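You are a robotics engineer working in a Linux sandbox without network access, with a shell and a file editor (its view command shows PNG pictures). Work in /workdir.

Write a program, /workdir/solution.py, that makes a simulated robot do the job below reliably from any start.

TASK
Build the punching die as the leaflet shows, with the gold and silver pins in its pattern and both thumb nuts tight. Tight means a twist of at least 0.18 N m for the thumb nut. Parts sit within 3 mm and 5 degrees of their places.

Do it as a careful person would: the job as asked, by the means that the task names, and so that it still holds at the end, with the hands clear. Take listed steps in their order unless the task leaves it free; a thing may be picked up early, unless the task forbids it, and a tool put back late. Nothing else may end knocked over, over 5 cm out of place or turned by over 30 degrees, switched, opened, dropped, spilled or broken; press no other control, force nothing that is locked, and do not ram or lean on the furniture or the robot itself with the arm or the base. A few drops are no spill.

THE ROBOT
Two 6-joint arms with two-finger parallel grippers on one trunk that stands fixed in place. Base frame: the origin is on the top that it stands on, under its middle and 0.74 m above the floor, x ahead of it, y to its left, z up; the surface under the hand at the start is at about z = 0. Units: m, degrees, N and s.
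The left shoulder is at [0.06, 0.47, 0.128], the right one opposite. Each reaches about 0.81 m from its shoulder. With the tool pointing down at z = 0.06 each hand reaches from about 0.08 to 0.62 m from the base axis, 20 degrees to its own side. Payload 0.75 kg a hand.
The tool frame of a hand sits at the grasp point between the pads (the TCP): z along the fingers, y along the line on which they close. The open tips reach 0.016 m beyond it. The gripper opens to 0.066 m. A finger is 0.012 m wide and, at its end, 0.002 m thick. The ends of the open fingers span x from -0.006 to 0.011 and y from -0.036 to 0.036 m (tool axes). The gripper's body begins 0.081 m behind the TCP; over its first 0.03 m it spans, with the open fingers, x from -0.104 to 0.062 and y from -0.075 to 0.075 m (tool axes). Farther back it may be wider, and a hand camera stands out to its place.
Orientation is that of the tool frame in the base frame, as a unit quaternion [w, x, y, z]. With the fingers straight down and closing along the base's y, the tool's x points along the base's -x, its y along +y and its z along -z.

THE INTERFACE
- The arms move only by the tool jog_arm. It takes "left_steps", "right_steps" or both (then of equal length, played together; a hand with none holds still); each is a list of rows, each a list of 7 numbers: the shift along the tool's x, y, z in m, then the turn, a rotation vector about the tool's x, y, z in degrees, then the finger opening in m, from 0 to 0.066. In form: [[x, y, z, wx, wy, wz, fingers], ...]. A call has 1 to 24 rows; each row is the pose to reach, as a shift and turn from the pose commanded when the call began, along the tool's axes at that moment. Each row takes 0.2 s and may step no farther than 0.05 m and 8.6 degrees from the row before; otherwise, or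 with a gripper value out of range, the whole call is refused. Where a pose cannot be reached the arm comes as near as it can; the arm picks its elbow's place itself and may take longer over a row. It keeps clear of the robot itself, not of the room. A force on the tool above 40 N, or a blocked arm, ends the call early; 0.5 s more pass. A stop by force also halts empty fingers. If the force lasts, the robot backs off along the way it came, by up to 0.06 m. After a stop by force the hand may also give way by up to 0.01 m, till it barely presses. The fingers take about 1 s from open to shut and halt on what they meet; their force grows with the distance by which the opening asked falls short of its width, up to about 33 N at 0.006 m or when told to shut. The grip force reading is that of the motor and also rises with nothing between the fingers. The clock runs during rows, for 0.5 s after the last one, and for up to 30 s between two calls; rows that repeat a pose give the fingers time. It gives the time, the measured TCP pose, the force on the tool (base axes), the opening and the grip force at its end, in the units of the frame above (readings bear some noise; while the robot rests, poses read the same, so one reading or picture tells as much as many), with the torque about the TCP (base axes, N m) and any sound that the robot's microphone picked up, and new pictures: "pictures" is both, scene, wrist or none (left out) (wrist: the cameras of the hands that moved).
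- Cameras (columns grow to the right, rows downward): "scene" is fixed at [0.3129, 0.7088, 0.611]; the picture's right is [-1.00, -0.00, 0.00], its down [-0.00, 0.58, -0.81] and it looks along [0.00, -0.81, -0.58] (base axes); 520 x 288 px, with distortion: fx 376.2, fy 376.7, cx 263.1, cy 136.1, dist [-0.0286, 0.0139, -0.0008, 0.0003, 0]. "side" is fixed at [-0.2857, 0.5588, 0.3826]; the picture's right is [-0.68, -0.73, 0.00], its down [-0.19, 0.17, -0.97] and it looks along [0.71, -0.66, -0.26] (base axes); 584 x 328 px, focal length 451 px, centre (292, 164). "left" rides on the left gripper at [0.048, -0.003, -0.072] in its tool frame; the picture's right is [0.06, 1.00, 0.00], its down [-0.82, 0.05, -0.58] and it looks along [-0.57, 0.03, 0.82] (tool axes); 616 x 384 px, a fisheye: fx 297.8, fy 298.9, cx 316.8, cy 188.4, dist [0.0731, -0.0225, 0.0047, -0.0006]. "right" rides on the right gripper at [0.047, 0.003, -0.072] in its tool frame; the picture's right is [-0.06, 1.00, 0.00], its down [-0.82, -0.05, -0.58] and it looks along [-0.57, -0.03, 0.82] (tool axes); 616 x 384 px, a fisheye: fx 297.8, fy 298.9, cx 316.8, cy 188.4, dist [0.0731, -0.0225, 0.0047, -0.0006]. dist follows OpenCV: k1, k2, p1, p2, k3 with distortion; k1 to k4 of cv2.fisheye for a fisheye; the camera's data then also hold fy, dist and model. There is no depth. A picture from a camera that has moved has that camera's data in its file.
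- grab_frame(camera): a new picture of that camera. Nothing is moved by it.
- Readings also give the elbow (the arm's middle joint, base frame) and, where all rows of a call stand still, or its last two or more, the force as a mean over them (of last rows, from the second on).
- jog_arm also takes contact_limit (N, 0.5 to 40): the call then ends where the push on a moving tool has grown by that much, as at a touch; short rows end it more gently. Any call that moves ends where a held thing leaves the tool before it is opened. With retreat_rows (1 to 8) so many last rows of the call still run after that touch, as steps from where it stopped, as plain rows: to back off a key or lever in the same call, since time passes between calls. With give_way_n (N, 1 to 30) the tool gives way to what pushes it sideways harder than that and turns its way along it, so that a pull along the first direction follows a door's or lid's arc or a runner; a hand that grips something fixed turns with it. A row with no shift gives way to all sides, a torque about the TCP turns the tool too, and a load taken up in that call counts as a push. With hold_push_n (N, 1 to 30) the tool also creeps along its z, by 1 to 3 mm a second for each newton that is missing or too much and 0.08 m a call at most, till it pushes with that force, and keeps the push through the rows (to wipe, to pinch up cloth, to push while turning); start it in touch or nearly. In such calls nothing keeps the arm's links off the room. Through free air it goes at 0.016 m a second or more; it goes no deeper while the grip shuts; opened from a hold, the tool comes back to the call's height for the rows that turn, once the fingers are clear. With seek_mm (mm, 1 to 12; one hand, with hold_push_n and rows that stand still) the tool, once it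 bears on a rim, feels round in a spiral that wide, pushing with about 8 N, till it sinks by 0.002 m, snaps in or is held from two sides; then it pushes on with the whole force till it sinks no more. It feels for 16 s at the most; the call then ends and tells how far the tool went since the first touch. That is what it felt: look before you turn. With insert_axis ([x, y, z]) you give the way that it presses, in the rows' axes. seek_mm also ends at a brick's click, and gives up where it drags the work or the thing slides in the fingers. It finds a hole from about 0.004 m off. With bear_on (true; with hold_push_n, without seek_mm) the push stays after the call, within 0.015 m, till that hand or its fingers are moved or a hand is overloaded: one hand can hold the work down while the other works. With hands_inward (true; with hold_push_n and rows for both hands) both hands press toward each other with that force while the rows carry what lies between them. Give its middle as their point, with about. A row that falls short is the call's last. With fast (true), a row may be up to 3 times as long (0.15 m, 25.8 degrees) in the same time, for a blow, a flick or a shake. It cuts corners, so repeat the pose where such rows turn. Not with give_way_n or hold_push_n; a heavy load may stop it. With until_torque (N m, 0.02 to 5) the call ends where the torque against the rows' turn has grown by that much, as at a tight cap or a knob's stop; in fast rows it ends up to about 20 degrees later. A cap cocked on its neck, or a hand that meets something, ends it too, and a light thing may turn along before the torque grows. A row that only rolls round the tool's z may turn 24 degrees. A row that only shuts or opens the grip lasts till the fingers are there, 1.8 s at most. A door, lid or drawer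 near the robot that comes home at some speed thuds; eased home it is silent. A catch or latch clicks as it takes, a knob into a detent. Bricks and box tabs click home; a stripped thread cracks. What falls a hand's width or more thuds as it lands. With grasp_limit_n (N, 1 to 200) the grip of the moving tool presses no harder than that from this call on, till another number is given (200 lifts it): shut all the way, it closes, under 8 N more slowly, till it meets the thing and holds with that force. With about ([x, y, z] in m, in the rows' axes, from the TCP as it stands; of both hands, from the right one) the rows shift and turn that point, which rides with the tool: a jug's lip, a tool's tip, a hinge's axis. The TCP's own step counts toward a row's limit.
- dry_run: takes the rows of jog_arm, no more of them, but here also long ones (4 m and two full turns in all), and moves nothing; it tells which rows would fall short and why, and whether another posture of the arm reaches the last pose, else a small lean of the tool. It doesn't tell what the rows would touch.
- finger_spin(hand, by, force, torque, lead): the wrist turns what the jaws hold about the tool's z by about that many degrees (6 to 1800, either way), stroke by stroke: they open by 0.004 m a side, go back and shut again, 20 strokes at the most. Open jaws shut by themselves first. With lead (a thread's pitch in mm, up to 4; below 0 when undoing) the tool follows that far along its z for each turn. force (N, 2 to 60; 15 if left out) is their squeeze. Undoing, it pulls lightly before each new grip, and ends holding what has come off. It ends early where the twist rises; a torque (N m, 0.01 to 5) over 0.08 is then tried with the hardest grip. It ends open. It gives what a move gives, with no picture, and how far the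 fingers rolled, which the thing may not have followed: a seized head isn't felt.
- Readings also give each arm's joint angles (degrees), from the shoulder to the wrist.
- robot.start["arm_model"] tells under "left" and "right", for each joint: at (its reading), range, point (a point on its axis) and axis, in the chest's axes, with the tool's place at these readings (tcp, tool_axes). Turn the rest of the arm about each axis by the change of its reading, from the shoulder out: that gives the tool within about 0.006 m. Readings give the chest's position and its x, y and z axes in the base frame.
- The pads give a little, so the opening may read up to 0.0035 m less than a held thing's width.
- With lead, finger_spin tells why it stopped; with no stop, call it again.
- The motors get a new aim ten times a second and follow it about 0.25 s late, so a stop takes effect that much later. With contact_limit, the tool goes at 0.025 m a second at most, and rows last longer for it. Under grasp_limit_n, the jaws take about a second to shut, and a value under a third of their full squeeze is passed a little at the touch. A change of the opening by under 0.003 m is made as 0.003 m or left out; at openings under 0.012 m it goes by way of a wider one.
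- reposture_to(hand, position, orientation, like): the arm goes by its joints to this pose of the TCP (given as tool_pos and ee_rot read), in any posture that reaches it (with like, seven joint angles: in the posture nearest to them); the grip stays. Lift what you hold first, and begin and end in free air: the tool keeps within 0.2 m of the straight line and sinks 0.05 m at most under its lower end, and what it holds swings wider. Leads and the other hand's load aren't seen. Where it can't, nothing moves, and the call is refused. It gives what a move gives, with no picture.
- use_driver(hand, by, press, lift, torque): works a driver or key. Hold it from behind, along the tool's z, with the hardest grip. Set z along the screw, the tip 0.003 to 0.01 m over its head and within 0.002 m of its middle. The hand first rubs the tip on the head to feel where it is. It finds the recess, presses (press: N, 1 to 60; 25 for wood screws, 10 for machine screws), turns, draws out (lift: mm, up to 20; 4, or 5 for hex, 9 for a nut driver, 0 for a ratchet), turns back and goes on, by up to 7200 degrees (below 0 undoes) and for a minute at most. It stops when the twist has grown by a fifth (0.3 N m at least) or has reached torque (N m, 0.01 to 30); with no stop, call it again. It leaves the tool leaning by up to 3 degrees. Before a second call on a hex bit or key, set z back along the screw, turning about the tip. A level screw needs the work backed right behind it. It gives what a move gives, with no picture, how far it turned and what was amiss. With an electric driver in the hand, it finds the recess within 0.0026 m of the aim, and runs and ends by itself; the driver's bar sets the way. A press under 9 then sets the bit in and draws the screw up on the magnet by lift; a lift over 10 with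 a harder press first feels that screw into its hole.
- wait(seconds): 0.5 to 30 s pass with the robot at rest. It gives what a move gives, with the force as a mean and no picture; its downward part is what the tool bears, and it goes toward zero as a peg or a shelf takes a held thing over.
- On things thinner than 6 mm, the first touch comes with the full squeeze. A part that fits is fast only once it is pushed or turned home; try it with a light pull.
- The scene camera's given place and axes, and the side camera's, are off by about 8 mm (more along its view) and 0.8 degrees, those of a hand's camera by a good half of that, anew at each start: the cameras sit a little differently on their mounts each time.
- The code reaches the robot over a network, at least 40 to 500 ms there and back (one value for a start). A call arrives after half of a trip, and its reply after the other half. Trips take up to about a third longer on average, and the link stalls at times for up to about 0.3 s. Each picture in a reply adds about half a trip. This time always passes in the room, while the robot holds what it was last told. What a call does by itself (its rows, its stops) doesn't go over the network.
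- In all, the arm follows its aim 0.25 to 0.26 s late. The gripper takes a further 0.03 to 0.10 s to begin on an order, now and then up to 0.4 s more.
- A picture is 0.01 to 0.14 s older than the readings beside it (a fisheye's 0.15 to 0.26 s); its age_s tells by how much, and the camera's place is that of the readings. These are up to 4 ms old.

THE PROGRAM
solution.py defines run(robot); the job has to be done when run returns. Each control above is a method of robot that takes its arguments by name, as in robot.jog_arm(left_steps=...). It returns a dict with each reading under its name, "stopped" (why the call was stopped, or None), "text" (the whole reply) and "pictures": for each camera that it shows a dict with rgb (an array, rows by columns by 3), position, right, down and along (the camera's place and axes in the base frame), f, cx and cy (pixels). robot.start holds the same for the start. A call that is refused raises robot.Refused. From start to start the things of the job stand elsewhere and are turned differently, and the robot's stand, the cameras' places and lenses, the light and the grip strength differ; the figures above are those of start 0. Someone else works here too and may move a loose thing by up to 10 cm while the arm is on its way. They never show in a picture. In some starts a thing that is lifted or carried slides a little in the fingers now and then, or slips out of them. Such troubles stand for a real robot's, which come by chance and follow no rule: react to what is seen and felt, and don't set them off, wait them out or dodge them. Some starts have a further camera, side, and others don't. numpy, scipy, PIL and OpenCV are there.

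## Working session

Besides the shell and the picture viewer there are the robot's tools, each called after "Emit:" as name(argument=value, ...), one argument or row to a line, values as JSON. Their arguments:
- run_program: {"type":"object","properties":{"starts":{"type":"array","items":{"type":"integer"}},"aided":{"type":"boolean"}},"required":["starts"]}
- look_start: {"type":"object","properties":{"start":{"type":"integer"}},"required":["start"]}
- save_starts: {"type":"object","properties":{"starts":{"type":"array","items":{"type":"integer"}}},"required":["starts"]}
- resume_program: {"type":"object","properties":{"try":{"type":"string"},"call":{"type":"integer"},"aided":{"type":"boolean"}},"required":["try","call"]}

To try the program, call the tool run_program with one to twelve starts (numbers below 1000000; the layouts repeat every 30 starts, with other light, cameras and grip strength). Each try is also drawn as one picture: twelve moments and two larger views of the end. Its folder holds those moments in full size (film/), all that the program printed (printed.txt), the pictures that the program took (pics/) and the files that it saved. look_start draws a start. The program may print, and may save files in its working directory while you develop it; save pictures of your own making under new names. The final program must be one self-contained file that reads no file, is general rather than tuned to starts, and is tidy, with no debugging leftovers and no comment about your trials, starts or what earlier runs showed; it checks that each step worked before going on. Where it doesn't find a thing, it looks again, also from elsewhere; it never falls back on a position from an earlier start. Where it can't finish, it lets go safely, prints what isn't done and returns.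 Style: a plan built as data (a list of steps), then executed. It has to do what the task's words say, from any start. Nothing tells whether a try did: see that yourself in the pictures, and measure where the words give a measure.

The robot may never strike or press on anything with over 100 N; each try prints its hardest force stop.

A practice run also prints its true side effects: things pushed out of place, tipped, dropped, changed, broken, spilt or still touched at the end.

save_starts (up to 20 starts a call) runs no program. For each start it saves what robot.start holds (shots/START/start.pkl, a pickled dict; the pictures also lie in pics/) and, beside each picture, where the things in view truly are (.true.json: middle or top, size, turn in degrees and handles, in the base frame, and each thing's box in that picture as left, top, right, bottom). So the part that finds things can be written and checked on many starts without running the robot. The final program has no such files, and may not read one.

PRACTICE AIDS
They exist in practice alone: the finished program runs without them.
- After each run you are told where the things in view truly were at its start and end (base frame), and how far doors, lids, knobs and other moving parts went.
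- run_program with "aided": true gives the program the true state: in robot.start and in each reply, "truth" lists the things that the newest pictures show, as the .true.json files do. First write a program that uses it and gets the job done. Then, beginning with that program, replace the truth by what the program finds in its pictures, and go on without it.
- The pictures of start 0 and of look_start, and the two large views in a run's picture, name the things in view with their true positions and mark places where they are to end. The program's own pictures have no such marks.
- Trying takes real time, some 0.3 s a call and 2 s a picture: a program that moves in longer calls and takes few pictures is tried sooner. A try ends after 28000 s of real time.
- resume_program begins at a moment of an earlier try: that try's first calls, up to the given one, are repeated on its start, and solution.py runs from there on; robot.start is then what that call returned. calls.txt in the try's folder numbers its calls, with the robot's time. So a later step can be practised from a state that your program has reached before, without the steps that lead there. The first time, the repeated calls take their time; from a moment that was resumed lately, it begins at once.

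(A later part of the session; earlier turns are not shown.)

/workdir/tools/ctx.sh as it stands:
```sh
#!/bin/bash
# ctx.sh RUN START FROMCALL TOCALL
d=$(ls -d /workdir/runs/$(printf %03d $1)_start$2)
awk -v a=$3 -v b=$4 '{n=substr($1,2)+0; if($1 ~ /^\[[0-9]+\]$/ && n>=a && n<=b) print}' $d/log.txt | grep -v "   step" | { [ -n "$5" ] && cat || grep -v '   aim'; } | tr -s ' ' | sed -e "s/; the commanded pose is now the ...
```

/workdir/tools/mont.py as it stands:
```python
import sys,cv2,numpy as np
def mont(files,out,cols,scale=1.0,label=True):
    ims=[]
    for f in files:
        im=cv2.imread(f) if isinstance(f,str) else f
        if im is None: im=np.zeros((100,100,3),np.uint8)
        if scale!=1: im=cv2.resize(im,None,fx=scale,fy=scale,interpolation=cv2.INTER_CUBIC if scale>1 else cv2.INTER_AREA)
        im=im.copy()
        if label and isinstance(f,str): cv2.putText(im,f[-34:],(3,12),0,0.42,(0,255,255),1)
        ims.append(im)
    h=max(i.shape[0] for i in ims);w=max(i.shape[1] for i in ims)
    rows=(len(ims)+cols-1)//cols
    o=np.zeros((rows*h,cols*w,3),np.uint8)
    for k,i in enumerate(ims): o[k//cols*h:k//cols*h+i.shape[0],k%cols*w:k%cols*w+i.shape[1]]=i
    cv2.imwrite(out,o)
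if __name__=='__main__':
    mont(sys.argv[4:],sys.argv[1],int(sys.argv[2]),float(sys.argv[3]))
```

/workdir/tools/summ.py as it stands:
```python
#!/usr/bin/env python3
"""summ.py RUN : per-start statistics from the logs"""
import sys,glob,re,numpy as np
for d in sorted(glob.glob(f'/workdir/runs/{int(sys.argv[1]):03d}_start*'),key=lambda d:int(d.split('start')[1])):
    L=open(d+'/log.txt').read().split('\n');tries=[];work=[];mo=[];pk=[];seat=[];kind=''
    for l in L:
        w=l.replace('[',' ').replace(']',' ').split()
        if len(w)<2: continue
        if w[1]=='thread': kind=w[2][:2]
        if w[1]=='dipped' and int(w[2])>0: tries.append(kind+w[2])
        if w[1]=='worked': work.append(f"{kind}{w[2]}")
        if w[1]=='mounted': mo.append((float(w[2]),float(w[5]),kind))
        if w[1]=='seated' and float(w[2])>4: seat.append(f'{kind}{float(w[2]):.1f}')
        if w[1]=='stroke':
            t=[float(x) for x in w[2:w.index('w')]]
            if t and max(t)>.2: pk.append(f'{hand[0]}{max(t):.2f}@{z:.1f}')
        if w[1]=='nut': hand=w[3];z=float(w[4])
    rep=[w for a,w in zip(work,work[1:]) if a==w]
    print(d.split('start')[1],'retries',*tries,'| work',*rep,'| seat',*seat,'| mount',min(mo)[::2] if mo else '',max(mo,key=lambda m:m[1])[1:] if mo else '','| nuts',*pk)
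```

Emit:
run_program(
  starts=[9,1,104,105,106,107,108,109,110,111],
)

```text
start 9: the program ran to its end; ended at 1610 s after 991 calls; force stops 0; side effects: none; picture: runs/031_start9/film.png
truly, at the start (base frame, m): guide bar middle [0.279, -0.278, 0.019], turned 13.0 degrees; pin carrier middle [0.303, -0.383, 0.016], turned 13.0 degrees; pressure bar middle [0.291, -0.332, 0.016], turned 13.0 degrees; long punch pin middle [0.376, 0.061, 0.032], turned -87.0 degrees; short punch pin middle [0.374, 0.097, 0.03], turned -87.0 degrees; long punch pin middle [0.378, 0.025, 0.032], turned -87.0 degrees; short punch pin middle [0.379, -0.011, 0.03], turned -87.0 degrees; short punch pin middle [0.385, -0.118, 0.03], turned -87.0 degrees; long punch pin middle [0.381, -0.046, 0.032], turned -87.0 degrees; short punch pin middle [0.387, -0.154, 0.03], turned -87.0 degrees; long punch pin middle [0.383, -0.082, 0.032], turned -87.0 degrees; brass spacer middle [0.22, 0.259, 0.021], turned -90.0 degrees; urethane buffer middle [0.28, 0.258, 0.02], turned -90.0 degrees; brass spacer middle [0.22, 0.199, 0.021], turned -90.0 degrees; urethane buffer middle [0.28, 0.198, 0.02], turned -90.0 degrees; thumb nut middle [0.34, 0.258, 0.017], turned 90.0 degrees
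truly, at the end (base frame, m): guide bar middle [0.297, -0.025, 0.03], turned 90.0 degrees; pin carrier middle [0.296, -0.026, 0.061], turned 90.0 degrees; pressure bar middle [0.296, -0.025, 0.078], turned 90.0 degrees; long punch pin middle [0.296, 0.063, 0.049], turned -90.0 degrees; short punch pin middle [0.297, 0.038, 0.051], turned -105.0 degrees; long punch pin middle [0.297, 0.013, 0.049], turned -105.0 degrees; short punch pin middle [0.297, -0.012, 0.051], turned -135.0 degrees; short punch pin middle [0.297, -0.038, 0.051], turned -75.0 degrees; long punch pin middle [0.297, -0.063, 0.049], turned -75.0 degrees; short punch pin middle [0.297, -0.089, 0.051], turned -75.0 degrees; long punch pin middle [0.297, -0.114, 0.049], turned -75.0 degrees; brass spacer middle [0.297, 0.097, 0.02], turned -99.0 degrees; urethane buffer middle [0.296, 0.097, 0.046], turned -101.0 degrees; brass spacer middle [0.297, -0.147, 0.02], turned -106.0 degrees; urethane buffer middle [0.297, -0.147, 0.047], turned -120.0 degrees; thumb nut middle [0.297, 0.097, 0.089], turned -156.0 degrees
trouble ('mount', thumb nut, 'right') 657 the right arm stopped early (stopped in row 7 (right hand): the held thing left the tool; 
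all steps done 991 1610.4

start 1: the program ran to its end; ended at 1516 s after 935 calls; force stops 0; side effects: none; picture: runs/031_start1/film.png
truly, at the start (base frame, m): guide bar middle [0.341, -0.289, 0.019], turned -26.0 degrees; pin carrier middle [0.293, -0.386, 0.016], turned -26.0 degrees; pressure bar middle [0.317, -0.338, 0.016], turned -26.0 degrees; long punch pin middle [0.399, 0.08, 0.032], turned -84.0 degrees; short punch pin middle [0.396, 0.116, 0.03], turned -84.0 degrees; long punch pin middle [0.403, 0.045, 0.032], turned -84.0 degrees; short punch pin middle [0.407, 0.009, 0.03], turned -84.0 degrees; short punch pin middle [0.418, -0.099, 0.03], turned -84.0 degrees; long punch pin middle [0.41, -0.027, 0.032], turned -84.0 degrees; short punch pin middle [0.421, -0.134, 0.03], turned -84.0 degrees; long punch pin middle [0.414, -0.063, 0.032], turned -84.0 degrees; brass spacer middle [0.265, 0.296, 0.021], turned -114.0 degrees; urethane buffer middle [0.32, 0.272, 0.02], turned -114.0 degrees; brass spacer middle [0.241, 0.242, 0.021], turned -114.0 degrees; urethane buffer middle [0.295, 0.217, 0.02], turned -114.0 degrees; thumb nut middle [0.375, 0.247, 0.017], turned 66.0 degrees
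truly, at the end (base frame, m): guide bar middle [0.297, -0.025, 0.03], turned 90.0 degrees; pin carrier middle [0.297, -0.024, 0.061], turned 90.0 degrees; pressure bar middle [0.296, -0.025, 0.078], turned 90.0 degrees; urethane buffer middle [0.297, 0.097, 0.046], turned -135.0 degrees; urethane buffer middle [0.297, -0.147, 0.047], turned -166.0 degrees; thumb nut middle [0.297, 0.097, 0.089], turned -162.0 degrees; thumb nut middle [0.297, -0.147, 0.089], turned 20.0 degrees; binding disc middle [0.276, 0.401, 0.026], turned -90.0 degrees; binding disc middle [0.276, 0.363, 0.026], turned -90.0 degrees; binding disc middle [0.276, 0.439, 0.026], turned -90.0 degrees; binding disc middle [0.276, 0.477, 0.026], turned -90.0 degrees; binding disc middle [0.338, 0.401, 0.026], turned -90.0 degrees; binding disc middle [0.338, 0.363, 0.026], turned -90.0 degrees; binding disc middle [0.338, 0.439, 0.026], turned -90.0 degrees; binding disc middle [0.338, 0.477, 0.026], turned -90.0 degrees; disc rack middle [0.337, 0.42, 0.01], turned -90.0 degrees
all steps done 935 1516.4

start 104: the program ran to its end; ended at 1474 s after 904 calls; force stops 0; side effects: none; picture: runs/031_start104/film.png
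truly, at the start (base frame, m): guide bar middle [0.365, -0.26, 0.019], turned -4.0 degrees; pin carrier middle [0.357, -0.368, 0.016], turned -4.0 degrees; pressure bar middle [0.361, -0.315, 0.016], turned -4.0 degrees; long punch pin middle [0.402, 0.08, 0.032], turned -75.0 degrees; short punch pin middle [0.393, 0.115, 0.03], turned -75.0 degrees; long punch pin middle [0.411, 0.045, 0.032], turned -75.0 degrees; short punch pin middle [0.42, 0.011, 0.03], turned -75.0 degrees; short punch pin middle [0.447, -0.094, 0.03], turned -75.0 degrees; long punch pin middle [0.429, -0.024, 0.032], turned -75.0 degrees; short punch pin middle [0.456, -0.129, 0.03], turned -75.0 degrees; long punch pin middle [0.438, -0.059, 0.032], turned -75.0 degrees; brass spacer middle [0.283, 0.246, 0.021], turned -67.0 degrees; urethane buffer middle [0.338, 0.269, 0.02], turned -67.0 degrees; brass spacer middle [0.306, 0.191, 0.021], turned -67.0 degrees; urethane buffer middle [0.361, 0.214, 0.02], turned -67.0 degrees; thumb nut middle [0.393, 0.293, 0.017], turned 113.0 degrees
truly, at the end (base frame, m): guide bar middle [0.297, -0.025, 0.03], turned 90.0 degrees; pin carrier middle [0.297, -0.025, 0.061], turned 90.0 degrees; pressure bar middle [0.296, -0.025, 0.078], turned 90.0 degrees; long punch pin middle [0.297, 0.064, 0.049], turned -89.0 degrees; short punch pin middle [0.297, 0.039, 0.051], turned -90.0 degrees; long punch pin middle [0.297, 0.013, 0.049], turned -90.0 degrees; short punch pin middle [0.297, -0.013, 0.051], turned -105.0 degrees; short punch pin middle [0.297, -0.038, 0.051], turned -46.0 degrees; long punch pin middle [0.297, -0.064, 0.049], turned -60.0 degrees; short punch pin middle [0.298, -0.089, 0.051], turned -46.0 degrees; long punch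 pin middle [0.297, -0.114, 0.049], turned -60.0 degrees; brass spacer middle [0.297, 0.097, 0.02], turned -75.0 degrees; urethane buffer middle [0.297, 0.097, 0.046], turned -91.0 degrees; brass spacer middle [0.297, -0.147, 0.02], turned -87.0 degrees; urethane buffer middle [0.297, -0.147, 0.047], turned -31.0 degrees; thumb nut middle [0.297, 0.097, 0.089], turned -130.0 degrees
trouble ('mount', buffer, 'right') 200 the buffer is not where it was
all steps done 904 1473.9

start 105: the program ran to its end; ended at 1478 s after 900 calls; force stops 0; side effects: none; picture: runs/031_start105/film.png
truly, at the start (base frame, m): guide bar middle [0.314, -0.273, 0.019], turned 19.0 degrees; pin carrier middle [0.349, -0.375, 0.016], turned 19.0 degrees; pressure bar middle [0.332, -0.325, 0.016], turned 19.0 degrees; long punch pin middle [0.443, 0.053, 0.032], turned -86.0 degrees; short punch pin middle [0.441, 0.089, 0.03], turned -86.0 degrees; long punch pin middle [0.446, 0.017, 0.032], turned -86.0 degrees; short punch pin middle [0.449, -0.019, 0.03], turned -86.0 degrees; short punch pin middle [0.456, -0.126, 0.03], turned -86.0 degrees; long punch pin middle [0.451, -0.055, 0.032], turned -86.0 degrees; short punch pin middle [0.459, -0.162, 0.03], turned -86.0 degrees; long punch pin middle [0.454, -0.091, 0.032], turned -86.0 degrees; brass spacer middle [0.305, 0.291, 0.021], turned -96.0 degrees; urethane buffer middle [0.364, 0.284, 0.02], turned -96.0 degrees; brass spacer middle [0.298, 0.231, 0.021], turned -96.0 degrees; urethane buffer middle [0.358, 0.225, 0.02], turned -96.0 degrees; thumb nut middle [0.424, 0.278, 0.017], turned 84.0 degrees
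truly, at the end (base frame, m): guide bar middle [0.297, -0.024, 0.03], turned 90.0 degrees; pin carrier middle [0.297, -0.024, 0.061], turned 90.0 degrees; pressure bar middle [0.296, -0.025, 0.078], turned 90.0 degrees; long punch pin middle [0.297, 0.064, 0.049], turned -92.0 degrees; short punch pin middle [0.297, 0.039, 0.051], turned -90.0 degrees; long punch pin middle [0.297, 0.014, 0.049], turned -90.0 degrees; short punch pin middle [0.297, -0.011, 0.051], turned -105.0 degrees; short punch pin middle [0.297, -0.037, 0.051], turned -60.0 degrees; long punch pin middle [0.297, -0.062, 0.049], turned -75.0 degrees; short punch pin middle [0.297, -0.088, 0.051], turned -59.0 degrees; long punch pin middle [0.297, -0.113, 0.049], turned -60.0 degrees; brass spacer middle [0.297, 0.098, 0.02], turned -120.0 degrees; urethane buffer middle [0.297, 0.098, 0.046], turned -121.0 degrees; brass spacer middle [0.297, -0.146, 0.02], turned -134.0 degrees; urethane buffer middle [0.297, -0.147, 0.047], turned -170.0 degrees; thumb nut middle [0.297, 0.097, 0.089], turned -141.0 degrees
trouble ('mount', spacer, 'right') 80 the left arm stopped early (stopped in row 22 (left hand): the held thing left the tool; t
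all steps done 900 1478.4

start 106: the program ran to its end; ended at 1729 s after 930 calls; force stops 0; side effects: none; picture: runs/031_start106/film.png
truly, at the start (base frame, m): guide bar middle [0.314, -0.264, 0.019], turned 17.0 degrees; pin carrier middle [0.345, -0.367, 0.016], turned 17.0 degrees; pressure bar middle [0.329, -0.317, 0.016], turned 17.0 degrees; long punch pin middle [0.43, 0.053, 0.032], turned -95.0 degrees; short punch pin middle [0.433, 0.089, 0.03], turned -95.0 degrees; long punch pin middle [0.427, 0.018, 0.032], turned -95.0 degrees; short punch pin middle [0.424, -0.018, 0.03], turned -95.0 degrees; short punch pin middle [0.414, -0.126, 0.03], turned -95.0 degrees; long punch pin middle [0.42, -0.054, 0.032], turned -95.0 degrees; short punch pin middle [0.41, -0.162, 0.03], turned -95.0 degrees; long punch pin middle [0.417, -0.09, 0.032], turned -95.0 degrees; brass spacer middle [0.306, 0.262, 0.021], turned -97.0 degrees; urethane buffer middle [0.366, 0.254, 0.02], turned -97.0 degrees; brass spacer middle [0.298, 0.202, 0.021], turned -97.0 degrees; urethane buffer middle [0.358, 0.194, 0.02], turned -97.0 degrees; thumb nut middle [0.425, 0.246, 0.017], turned 83.0 degrees
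truly, at the end (base frame, m): guide bar middle [0.297, -0.025, 0.03], turned 90.0 degrees; pin carrier middle [0.297, -0.025, 0.061], turned 90.0 degrees; pressure bar middle [0.296, -0.026, 0.078], turned 90.0 degrees; long punch pin middle [0.297, 0.064, 0.049], turned -105.0 degrees; short punch pin middle [0.297, 0.038, 0.051], turned -117.0 degrees; long punch pin middle [0.297, 0.012, 0.049], turned -105.0 degrees; short punch pin middle [0.297, -0.013, 0.051], turned -117.0 degrees; short punch pin middle [0.297, -0.038, 0.051], turned -75.0 degrees; long punch pin middle [0.297, -0.064, 0.049], turned -75.0 degrees; short punch pin middle [0.297, -0.089, 0.051], turned -75.0 degrees; long punch pin middle [0.297, -0.115, 0.049], turned -75.0 degrees; brass spacer middle [0.298, 0.097, 0.02], turned -121.0 degrees; urethane buffer middle [0.297, 0.096, 0.046], turned -121.0 degrees; brass spacer middle [0.296, -0.147, 0.02], turned -148.0 degrees; urethane buffer middle [0.296, -0.147, 0.047], turned -166.0 degrees; thumb nut middle [0.297, 0.097, 0.089], turned -153.0 degrees
all steps done 930 1729.0

start 107: the program ran to its end; ended at 1556 s after 956 calls; force stops 0; side effects: none; picture: runs/031_start107/film.png
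truly, at the start (base frame, m): guide bar middle [0.378, -0.261, 0.019], turned -27.0 degrees; pin carrier middle [0.329, -0.357, 0.016], turned -27.0 degrees; pressure bar middle [0.353, -0.31, 0.016], turned -27.0 degrees; long punch pin middle [0.417, 0.077, 0.032], turned -99.0 degrees; short punch pin middle [0.423, 0.113, 0.03], turned -99.0 degrees; long punch pin middle [0.411, 0.042, 0.032], turned -99.0 degrees; short punch pin middle [0.405, 0.006, 0.03], turned -99.0 degrees; short punch pin middle [0.388, -0.1, 0.03], turned -99.0 degrees; long punch pin middle [0.4, -0.029, 0.032], turned -99.0 degrees; short punch pin middle [0.382, -0.136, 0.03], turned -99.0 degrees; long punch pin middle [0.394, -0.065, 0.032], turned -99.0 degrees; brass spacer middle [0.28, 0.287, 0.021], turned -105.0 degrees; urethane buffer middle [0.338, 0.271, 0.02], turned -105.0 degrees; brass spacer middle [0.265, 0.229, 0.021], turned -105.0 degrees; urethane buffer middle [0.323, 0.213, 0.02], turned -105.0 degrees; thumb nut middle [0.396, 0.256, 0.017], turned 75.0 degrees
truly, at the end (base frame, m): guide bar middle [0.302, -0.024, 0.03], turned 88.0 degrees; pin carrier middle [0.302, -0.024, 0.061], turned 88.0 degrees; pressure bar middle [0.301, -0.025, 0.078], turned 88.0 degrees; long punch pin middle [0.305, 0.065, 0.049], turned -107.0 degrees; long punch pin middle [0.303, 0.014, 0.049], turned -106.0 degrees; short punch pin middle [0.302, -0.011, 0.051], turned -137.0 degrees; short punch pin middle [0.301, -0.037, 0.051], turned -92.0 degrees; long punch pin middle [0.3, -0.062, 0.049], turned -92.0 degrees; short punch pin middle [0.299, -0.087, 0.051], turned -92.0 degrees; long punch pin middle [0.298, -0.113, 0.049], turned -92.0 degrees; brass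 spacer middle [0.306, 0.098, 0.02], turned -123.0 degrees; urethane buffer middle [0.306, 0.098, 0.046], turned -123.0 degrees; brass spacer middle [0.297, -0.145, 0.02], turned -152.0 degrees; urethane buffer middle [0.297, -0.146, 0.047], turned 132.0 degrees; thumb nut middle [0.306, 0.098, 0.089], turned -159.0 degrees; thumb nut middle [0.297, -0.146, 0.089], turned 39.0 degrees
trouble ('mount', buffer, 'right') 205 the buffer is not where it was
trouble ('screw', 'left') 932 the left arm stopped early (stopped in row 2 (left hand): the held thing left the tool; th
all steps done 956 1555.7

start 108: the program ran to its end; ended at 762 s after 429 calls; force stops 0; side effects: none; picture: runs/031_start108/film.png
truly, at the start (base frame, m): guide bar middle [0.305, -0.259, 0.019], turned -14.0 degrees; pin carrier middle [0.279, -0.364, 0.016], turned -14.0 degrees; pressure bar middle [0.292, -0.312, 0.016], turned -14.0 degrees; long punch pin middle [0.437, 0.071, 0.032], turned -87.0 degrees; short punch pin middle [0.435, 0.107, 0.03], turned -87.0 degrees; long punch pin middle [0.438, 0.035, 0.032], turned -87.0 degrees; short punch pin middle [0.44, -0.001, 0.03], turned -87.0 degrees; short punch pin middle [0.445, -0.109, 0.03], turned -87.0 degrees; long punch pin middle [0.442, -0.037, 0.032], turned -87.0 degrees; short punch pin middle [0.446, -0.145, 0.03], turned -87.0 degrees; long punch pin middle [0.443, -0.073, 0.032], turned -87.0 degrees; brass spacer middle [0.246, 0.282, 0.021], turned -100.0 degrees; urethane buffer middle [0.305, 0.272, 0.02], turned -100.0 degrees; brass spacer middle [0.236, 0.223, 0.021], turned -100.0 degrees; urethane buffer middle [0.295, 0.212, 0.02], turned -100.0 degrees; thumb nut middle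 [0.364, 0.261, 0.017], turned 80.0 degrees
truly, at the end (base frame, m): guide bar middle [0.297, -0.025, 0.03], turned 90.0 degrees; pin carrier middle [0.297, -0.025, 0.061], turned 90.0 degrees; pressure bar middle [0.292, -0.312, 0.016], turned -14.0 degrees; long punch pin middle [0.298, 0.064, 0.05], turned -105.0 degrees; short punch pin middle [0.434, 0.108, 0.03], turned -87.0 degrees; long punch pin middle [0.298, 0.013, 0.05], turned -80.0 degrees; short punch pin middle [0.439, 0.0, 0.03], turned -87.0 degrees; short punch pin middle [0.445, -0.108, 0.03], turned -87.0 degrees; long punch pin middle [0.232, -0.063, 0.026], turned -85.0 degrees; short punch pin middle [0.447, -0.144, 0.03], turned -87.0 degrees; long punch pin middle [0.297, -0.113, 0.05], turned -75.0 degrees; brass spacer middle [0.297, 0.098, 0.021], turned -140.0 degrees; urethane buffer middle [0.297, 0.097, 0.047], turned -121.0 degrees; brass spacer middle [0.297, -0.147, 0.021], turned -120.0 degrees; urethane buffer middle [0.297, -0.147, 0.047], turned -154.0 degrees; thumb nut middle [0.364, 0.261, 0.017], turned 80.0 degrees
trouble ('mount', gold pin, 'right') 385 the right arm stopped early (stopped in row 19 (right hand): the held thing left the tool;
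trouble ('mount', gold pin, 'right') 395 the right hand cannot get at the gold pin
trouble ('mount', gold pin, 'right') 401 the right hand cannot get at the gold pin
trouble ('mount', gold pin, 'right') 408 the right hand cannot get at the gold pin
trouble ('mount', gold pin, 'right') 416 the right hand cannot get at the gold pin
trouble ('mount', gold pin, 'right') 424 the right hand cannot get at the gold pin
GAVE UP at 19 mount gold pin right 424

start 109: the program ran to its end; ended at 1823 s after 962 calls; force stops 0; side effects: none; picture: runs/031_start109/film.png
truly, at the start (base frame, m): guide bar middle [0.363, -0.242, 0.019], turned 12.0 degrees; pin carrier middle [0.384, -0.347, 0.016], turned 12.0 degrees; pressure bar middle [0.374, -0.296, 0.016], turned 12.0 degrees; long punch pin middle [0.388, 0.062, 0.032], turned -74.0 degrees; short punch pin middle [0.378, 0.096, 0.03], turned -74.0 degrees; long punch pin middle [0.397, 0.027, 0.032], turned -74.0 degrees; short punch pin middle [0.407, -0.007, 0.03], turned -74.0 degrees; short punch pin middle [0.437, -0.111, 0.03], turned -74.0 degrees; long punch pin middle [0.417, -0.042, 0.032], turned -74.0 degrees; short punch pin middle [0.447, -0.146, 0.03], turned -74.0 degrees; long punch pin middle [0.427, -0.077, 0.032], turned -74.0 degrees; brass spacer middle [0.282, 0.251, 0.021], turned -89.0 degrees; urethane buffer middle [0.342, 0.252, 0.02], turned -89.0 degrees; brass spacer middle [0.283, 0.191, 0.021], turned -89.0 degrees; urethane buffer middle [0.343, 0.192, 0.02], turned -89.0 degrees; thumb nut middle [0.402, 0.254, 0.017], turned 91.0 degrees
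truly, at the end (base frame, m): guide bar middle [0.297, -0.025, 0.03], turned 90.0 degrees; pin carrier middle [0.297, -0.025, 0.061], turned 90.0 degrees; pressure bar middle [0.297, -0.025, 0.078], turned 90.0 degrees; long punch pin middle [0.296, 0.064, 0.049], turned -90.0 degrees; short punch pin middle [0.297, 0.038, 0.051], turned -105.0 degrees; long punch pin middle [0.296, 0.013, 0.049], turned -88.0 degrees; short punch pin middle [0.296, -0.012, 0.051], turned -105.0 degrees; short punch pin middle [0.297, -0.038, 0.051], turned -58.0 degrees; long punch pin middle [0.297, -0.063, 0.049], turned -59.0 degrees; short punch pin middle [0.297, -0.089, 0.051], turned -30.0 degrees; long punch pin middle [0.297, -0.114, 0.049], turned -59.0 degrees; brass spacer middle [0.297, 0.097, 0.02], turned -99.0 degrees; urethane buffer middle [0.296, 0.097, 0.047], turned -120.0 degrees; brass spacer middle [0.297, -0.147, 0.02], turned -149.0 degrees; urethane buffer middle [0.297, -0.148, 0.047], turned -149.0 degrees; thumb nut middle [0.297, 0.097, 0.089], turned -112.0 degrees
trouble ('mount', thumb nut, 'right') 639 the thumb nut is not where it was
all steps done 962 1822.6

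start 110: the program ran to its end; ended at 1577 s after 957 calls; force stops 0; side effects: none; picture: runs/031_start110/film.png
truly, at the start (base frame, m): guide bar middle [0.313, -0.231, 0.019], turned -9.0 degrees; pin carrier middle [0.296, -0.338, 0.016], turned -9.0 degrees; pressure bar middle [0.304, -0.286, 0.016], turned -9.0 degrees; long punch pin middle [0.412, 0.058, 0.032], turned -81.0 degrees; short punch pin middle [0.406, 0.093, 0.03], turned -81.0 degrees; long punch pin middle [0.417, 0.022, 0.032], turned -81.0 degrees; short punch pin middle [0.423, -0.013, 0.03], turned -81.0 degrees; short punch pin middle [0.44, -0.12, 0.03], turned -81.0 degrees; long punch pin middle [0.428, -0.049, 0.032], turned -81.0 degrees; short punch pin middle [0.445, -0.156, 0.03], turned -81.0 degrees; long punch pin middle [0.434, -0.084, 0.032], turned -81.0 degrees; brass spacer middle [0.259, 0.245, 0.021], turned -100.0 degrees; urethane buffer middle [0.318, 0.235, 0.02], turned -100.0 degrees; brass spacer middle [0.248, 0.186, 0.021], turned -100.0 degrees; urethane buffer middle [0.307, 0.176, 0.02], turned -100.0 degrees; thumb nut middle [0.377, 0.225, 0.017], turned 80.0 degrees
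truly, at the end (base frame, m): guide bar middle [0.297, -0.025, 0.03], turned 90.0 degrees; pin carrier middle [0.297, -0.024, 0.061], turned 90.0 degrees; pressure bar middle [0.296, -0.026, 0.078], turned 90.0 degrees; long punch pin middle [0.297, 0.064, 0.049], turned -90.0 degrees; short punch pin middle [0.298, 0.039, 0.051], turned -90.0 degrees; long punch pin middle [0.298, 0.013, 0.049], turned -90.0 degrees; short punch pin middle [0.297, -0.012, 0.051], turned -105.0 degrees; long punch pin middle [0.298, -0.063, 0.049], turned -64.0 degrees; brass spacer middle [0.298, 0.097, 0.02], turned -121.0 degrees; urethane buffer middle [0.297, 0.097, 0.046], turned -120.0 degrees; brass spacer middle [0.297, -0.148, 0.02], turned -149.0 degrees; urethane buffer middle [0.297, -0.148, 0.047], turned -149.0 degrees; thumb nut middle [0.297, 0.097, 0.089], turned -145.0 degrees; thumb nut middle [0.297, -0.147, 0.089], turned 51.0 degrees; binding disc middle [0.276, 0.401, 0.026], turned -90.0 degrees; binding disc middle [0.276, 0.363, 0.026], turned -90.0 degrees
all steps done 957 1577.2

start 111: the program ran to its end; ended at 1876 s after 936 calls; force stops 0; side effects: none; picture: runs/031_start111/film.png
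truly, at the start (base frame, m): guide bar middle [0.323, -0.246, 0.019], turned 3.0 degrees; pin carrier middle [0.328, -0.354, 0.016], turned 3.0 degrees; pressure bar middle [0.326, -0.301, 0.016], turned 3.0 degrees; long punch pin middle [0.427, 0.042, 0.032], turned -102.0 degrees; short punch pin middle [0.435, 0.077, 0.03], turned -102.0 degrees; long punch pin middle [0.42, 0.006, 0.032], turned -102.0 degrees; short punch pin middle [0.413, -0.029, 0.03], turned -102.0 degrees; short punch pin middle [0.391, -0.135, 0.03], turned -102.0 degrees; long punch pin middle [0.405, -0.064, 0.032], turned -102.0 degrees; short punch pin middle [0.383, -0.17, 0.03], turned -102.0 degrees; long punch pin middle [0.398, -0.099, 0.032], turned -102.0 degrees; brass spacer middle [0.309, 0.293, 0.021], turned -100.0 degrees; urethane buffer middle [0.368, 0.283, 0.02], turned -100.0 degrees; brass spacer middle [0.298, 0.234, 0.021], turned -100.0 degrees; urethane buffer middle [0.357, 0.224, 0.02], turned -100.0 degrees; thumb nut middle [0.427, 0.272, 0.017], turned 80.0 degrees
truly, at the end (base frame, m): guide bar middle [0.3, -0.024, 0.03], turned 89.0 degrees; pin carrier middle [0.3, -0.025, 0.061], turned 89.0 degrees; pressure bar middle [0.299, -0.025, 0.078], turned 89.0 degrees; long punch pin middle [0.301, 0.013, 0.049], turned -106.0 degrees; short punch pin middle [0.3, -0.012, 0.051], turned -120.0 degrees; short punch pin middle [0.3, -0.037, 0.051], turned -91.0 degrees; long punch pin middle [0.299, -0.063, 0.049], turned -91.0 degrees; short punch pin middle [0.299, -0.088, 0.051], turned -61.0 degrees; long punch pin middle [0.298, -0.113, 0.049], turned -91.0 degrees; brass spacer middle [0.302, 0.097, 0.02], turned -123.0 degrees; urethane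 buffer middle [0.302, 0.097, 0.046], turned -135.0 degrees; brass spacer middle [0.297, -0.147, 0.02], turned -170.0 degrees; urethane buffer middle [0.297, -0.147, 0.047], turned -168.0 degrees; thumb nut middle [0.302, 0.098, 0.089], turned -164.0 degrees; thumb nut middle [0.297, -0.146, 0.089], turned 43.0 degrees; binding disc middle [0.276, 0.401, 0.026], turned -90.0 degrees
all steps done 936 1875.9
```

```bash
cd /workdir; W=200 tools/ctx.sh 31 108 375 430 | grep -v "dip "; ls runs/031_start108/ | tail -5; ls runs/031_start108/film
```

```text
[375] fit#111 die:0.88 guide :0.89 pin ca:0.90 gold p:0.70 prior 1.8 n 277
[375] mounted 0.7 [ 0.31 0.35 0.86 -0.03 0.03 0. ]
[375] STEP 19 mount gold pin right pin carrier -38.1 8 -33 t 670.0 real 811.46 07:28:15
[375] choose 5.06 15.23 [49.39 42.36 56.93 -1.26 69.88 1.78]
[375] choose 5.06 15.23 [49.39 42.36 56.93 -1.26 69.88 1.78]
[375] pick gold pin
[377] fit#112 rack:0.90 silver:0.75 gold p:0.82 prior 0.7 n 232
[379] fit#113 rack:0.87 gold p:0.81 prior 0.5 n 139
[382] fit#114 rack:0.87 gold p:0.80 silver:0.70 prior 1.4 n 146
[382] closed in [ 0.68 0. 0.94 -0.1 0.38 -0.28]
[383] grip 11.6
[384] choose 0.0 27.75 [60.41 20.06 91.59 -0.89 57.84 0.11]
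[384] thread gold pin
[385] TEXT
[385] TROUBLE the right arm stopped early (stopped in row 19 (right hand): the held thing left the tool)
[393] fit#115 gold p:0.81 prior 0.6 n 16
[393] fit#116 gold p:0.38 prior 0.7 n 106
[393] fit#117 gold p:0.41 prior 1.0 n 83
[393] fit#118 gold p:0.36 prior 1.0 n 79
[395] fit#119 gold p:0.86 prior 0.2 n 22
[395] fit#120 gold p:0.85 prior 0.6 n 22
[395] fit#121 gold p:0.41 prior 0.5 n 106
[395] fit#122 gold p:0.39 prior 2.0 n 81
[395] found again gold pin [ 297.45 -111.92 18. -0. 0. 88.74]
[395] TROUBLE the right hand cannot get at the gold pin
[401] fit#123 gold p:0.83 prior 0.3 n 16
[401] fit#124 gold p:0.42 prior 0.9 n 96
[401] fit#125 gold p:0.85 prior 0.3 n 19
[401] fit#126 gold p:0.83 prior 0.3 n 18
[401] found again gold pin [298.84 15.88 18. -0. 0. 92.08]
[401] TROUBLE the right hand cannot get at the gold pin
[408] fit#127 gold p:0.88 prior 0.2 n 22
[408] found again gold pin [299.66 10.42 18. 0. -0. 90.21]
[408] TROUBLE the right hand cannot get at the gold pin
[414] fit#128 gold p:0.83 prior 0.6 n 22
[414] fit#129 gold p:0.85 prior 0.1 n 18
[414] fit#130 gold p:0.00 prior 0.1 n 18
[414] fit#131 gold p:0.58 prior 2.0 n 109
[416] fit#132 gold p:0.83 prior 0.1 n 24
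[416] found again gold pin [299.71 7.98 18. 0. 0. 90.37]
[416] TROUBLE the right hand cannot get at the gold pin
[422] fit#133 gold p:0.00 prior 0.1 n 24
[422] fit#134 gold p:0.83 prior 0.3 n 16
[422] fit#135 gold p:0.00 prior 0.3 n 16
[422] fit#136 gold p:0.35 prior 2.0 n 108
[424] fit#137 gold p:0.85 prior 0.4 n 22
[424] found again gold pin [298.69 8.02 18. 0. -0. 91.83]
[424] TROUBLE the right hand cannot get at the gold pin
v82.png
v9.png
v92.png
v94.png
v97.png
00_0s.png
01_36s.png
02_60s.png
03_100s.png
04_145s.png
05_180s.png
06_253s.png
07_316s.png
08_438s.png
09_609s.png
10_677s.png
11_762s.png
```

View /workdir/runs/031_start108/film.png

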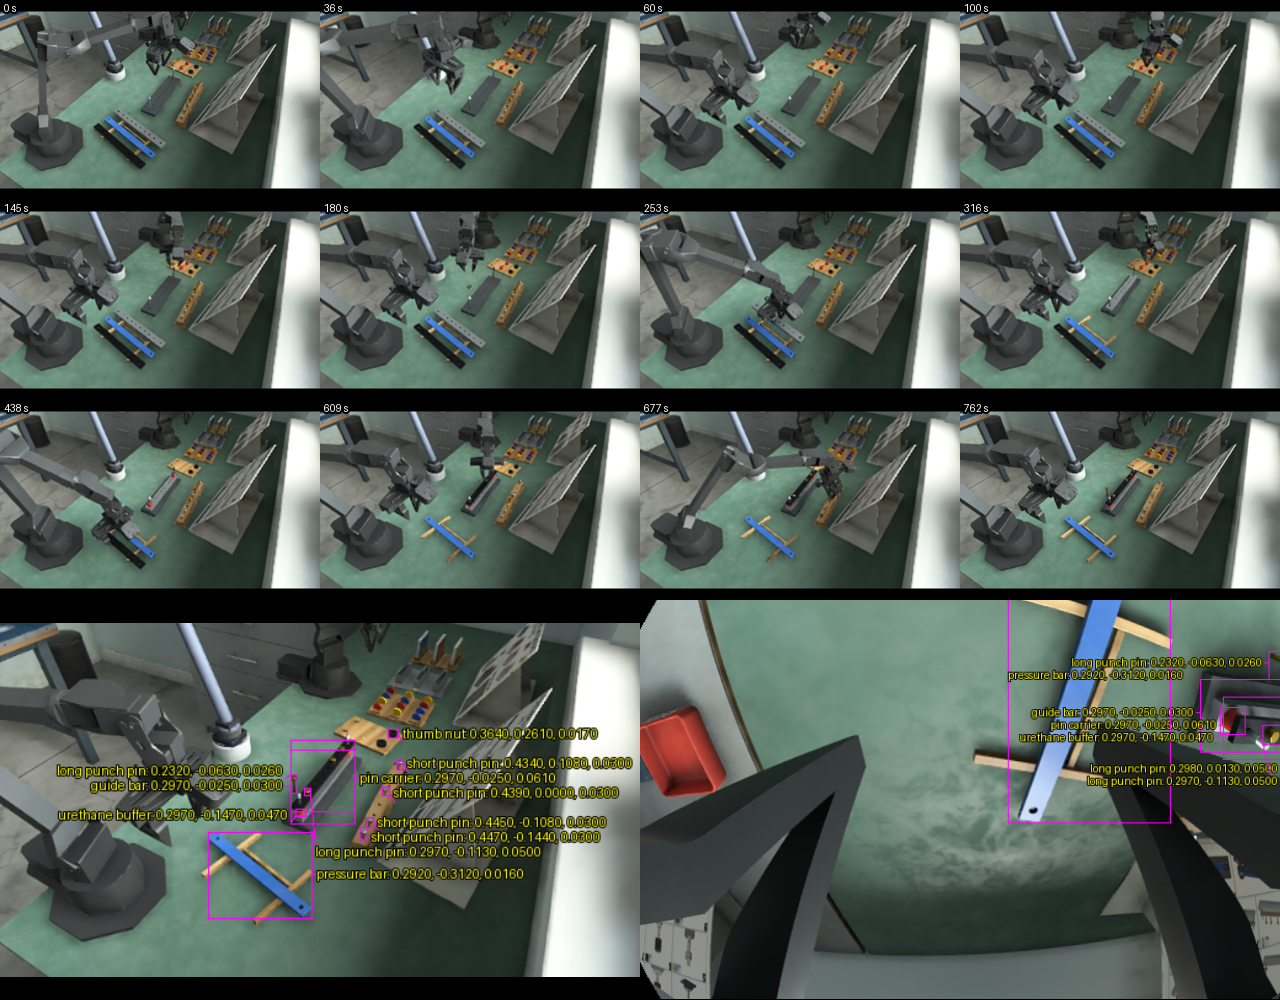

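```bash
cd /workdir && cat > /tmp/t1.py <<'E'
import cv2,sys
sys.path.insert(0,'tools')
from mont import mont
ims=[cv2.resize(cv2.imread(f'runs/031_start108/v{c}.png'),None,fx=1.2,fy=1.2,interpolation=cv2.INTER_CUBIC) for c in (393,395,401,408)]
mont(ims,'v/m1.png',2)
E
python3 /tmp/t1.py;  W=200 tools/ctx.sh 31 105 76 100 | grep -v "dip "; grep -E "^ *38[3-6]" runs/031_start108/calls.txt | cut -c1-300
```

```text
[76] fit#34 tray:0.94 spacer:0.72 buffer:0.94 buffer:0.57 thumb :0.64 prior 1.0 n 298
[76] closed in [-0.33 -0.19 0.67 -0.15 -0.02 0.14]
[77] grip 23.5
[79] fit#35 spacer:0.72 prior 0.5 n 112
[79] held [-0.11 0.13 4.01] [-0.2 0.14 -0.01] w 23.5
[79] choose 0.0 19.96 [-73.33 35.4 78.49 1.64 64.99 -0.07]
[80] TEXT
[80] TROUBLE the left arm stopped early (stopped in row 22 (left hand): the held thing left the tool)
[90] fit#36 spacer:0.90 prior 0.5 n 108
[90] found again spacer [214.27 0.77 -0. -0. 0. 89.75]
[90] choose 0.16 8.25 [72.02 35.59 78.11 -0.63 66.73 -4.87]
[90] choose 0.16 8.25 [72.02 35.59 78.11 -0.63 66.73 -4.87]
[90] pick spacer
[92] fit#37 spacer:0.70 prior 0.5 n 111
[94] fit#38 spacer:0.74 prior 0.8 n 112
[100] fit#39 spacer:0.75 prior 0.6 n 113
[100] closed in [-0.04 0.22 -0.14 0.09 0.3 -0.56]
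383 683.1 s jog_arm
384 685.2 s jog_arm
385 689.8 s jog_arm
386 690.9 s jog_arm
```

View /workdir/v/m1.png

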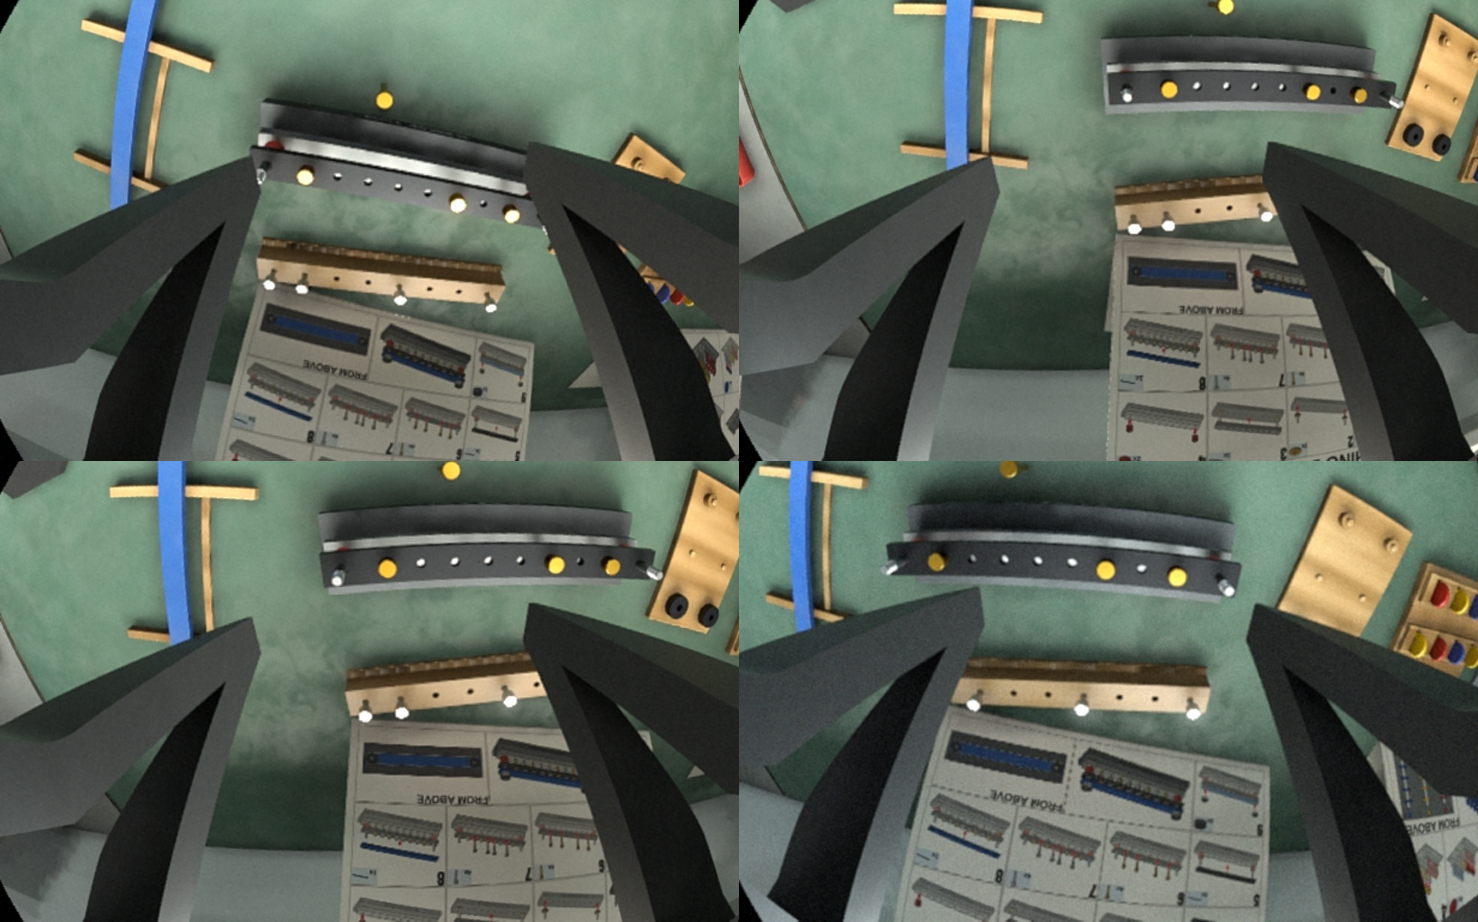

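```bash
cd /workdir && python3 tools/summ.py 31 2>&1 | cut -c1-260; for s in 104 107 109 9; do grep -B8 "found again" runs/031_start$s/log.txt | grep -E "fit#|found|TROUBLE" | cut -c1-120; done
```

```text
1 retries pr1 | work | seat | mount (0.58, 'go') (1.64, 'go') | nuts l0.30@82.4 r0.34@82.9 l0.33@82.2
9 retries pr1 pr2 | work gu81 | seat si4.1 | mount (0.56, 'pr') (1.48, 'go') | nuts l0.26@82.3 l0.31@81.9 r0.27@82.2 r0.33@81.7 l0.33@81.6
104 retries pr1 pr2 | work | seat | mount (0.57, 'bu') (1.46, 'th') | nuts l0.33@82.8 r0.25@82.6 r0.31@82.2 l0.38@82.5
105 retries pr1 | work gu81 gu81 gu81 | seat | mount (0.61, 'go') (1.72, 'go') | nuts l0.31@82.0 r0.34@82.2 l0.42@81.7
106 retries pr1 | work pr81 pr81 | seat | mount (0.57, 'bu') (0.9, 'si') | nuts l0.32@81.9 r0.27@82.9 r0.31@82.3 l0.51@81.9
107 retries | work pi81 pi81 pi81 | seat si4.4 | mount (0.67, 'bu') (1.32, 'go') | nuts l0.32@82.0 r0.33@82.5 l0.38@81.6
108 retries | work | seat | mount (0.69, 'bu') (0.86, 'go') | nuts
109 retries pr1 pr2 | work | seat | mount (0.64, 'go') (0.91, 'si') | nuts l0.31@82.2 r0.31@83.3 l0.42@82.2
110 retries pr1 pr2 | work | seat | mount (0.54, 'bu') (2.16, 'go') | nuts l0.32@81.8 r0.30@82.6 r0.34@82.3 l0.37@82.0
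111 retries pr1 | work | seat | mount (0.63, 'bu') (2.4, 'si') | nuts l0.32@81.8 r0.26@82.2 r0.31@81.7 l0.31@82.0
[200]  fit#73 buffer:0.07 prior 0.6 n 118
[200]  fit#74 buffer:0.25 prior 9.5 n 113
[200] TROUBLE the buffer is not where it was
[206]  fit#75 buffer:0.81 prior 0.6 n 122
[206]  fit#76 buffer:0.00 prior 0.6 n 122
[206]  fit#77 buffer:0.00 prior 0.6 n 122
[206] found again buffer [234.8   74.    -0.     0.     0.   -90.02]
[205]  fit#68 buffer:0.09 prior 2.6 n 119
[205]  fit#69 buffer:0.35 prior 7.5 n 91
[205] TROUBLE the buffer is not where it was
[211]  fit#70 buffer:0.82 prior 0.6 n 120
[211]  fit#71 buffer:0.00 prior 0.6 n 120
[211]  fit#72 buffer:0.00 prior 0.6 n 120
[211] found again buffer [149.    65.71  -0.    -0.     0.   -90.29]
[639]  fit#180 thumb :0.13 prior 2.9 n 78
[639]  fit#181 thumb :0.36 prior 6.6 n 57
[639] TROUBLE the thumb nut is not where it was
[647]  fit#182 thumb :0.95 prior 0.3 n 68
[647] found again thumb nut [204.39  64.72   0.    -0.     0.   -90.06]
[655]  fit#184 thumb :0.85 prior 0.8 n 78
[657] TROUBLE the right arm stopped early (stopped in row 7 (right hand): the held thing left the tool; the commanded po
[668]  fit#185 thumb :0.88 prior 0.2 n 76
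[668] found again thumb nut [197.66  -2.04  -0.     0.    -0.    89.89]
```

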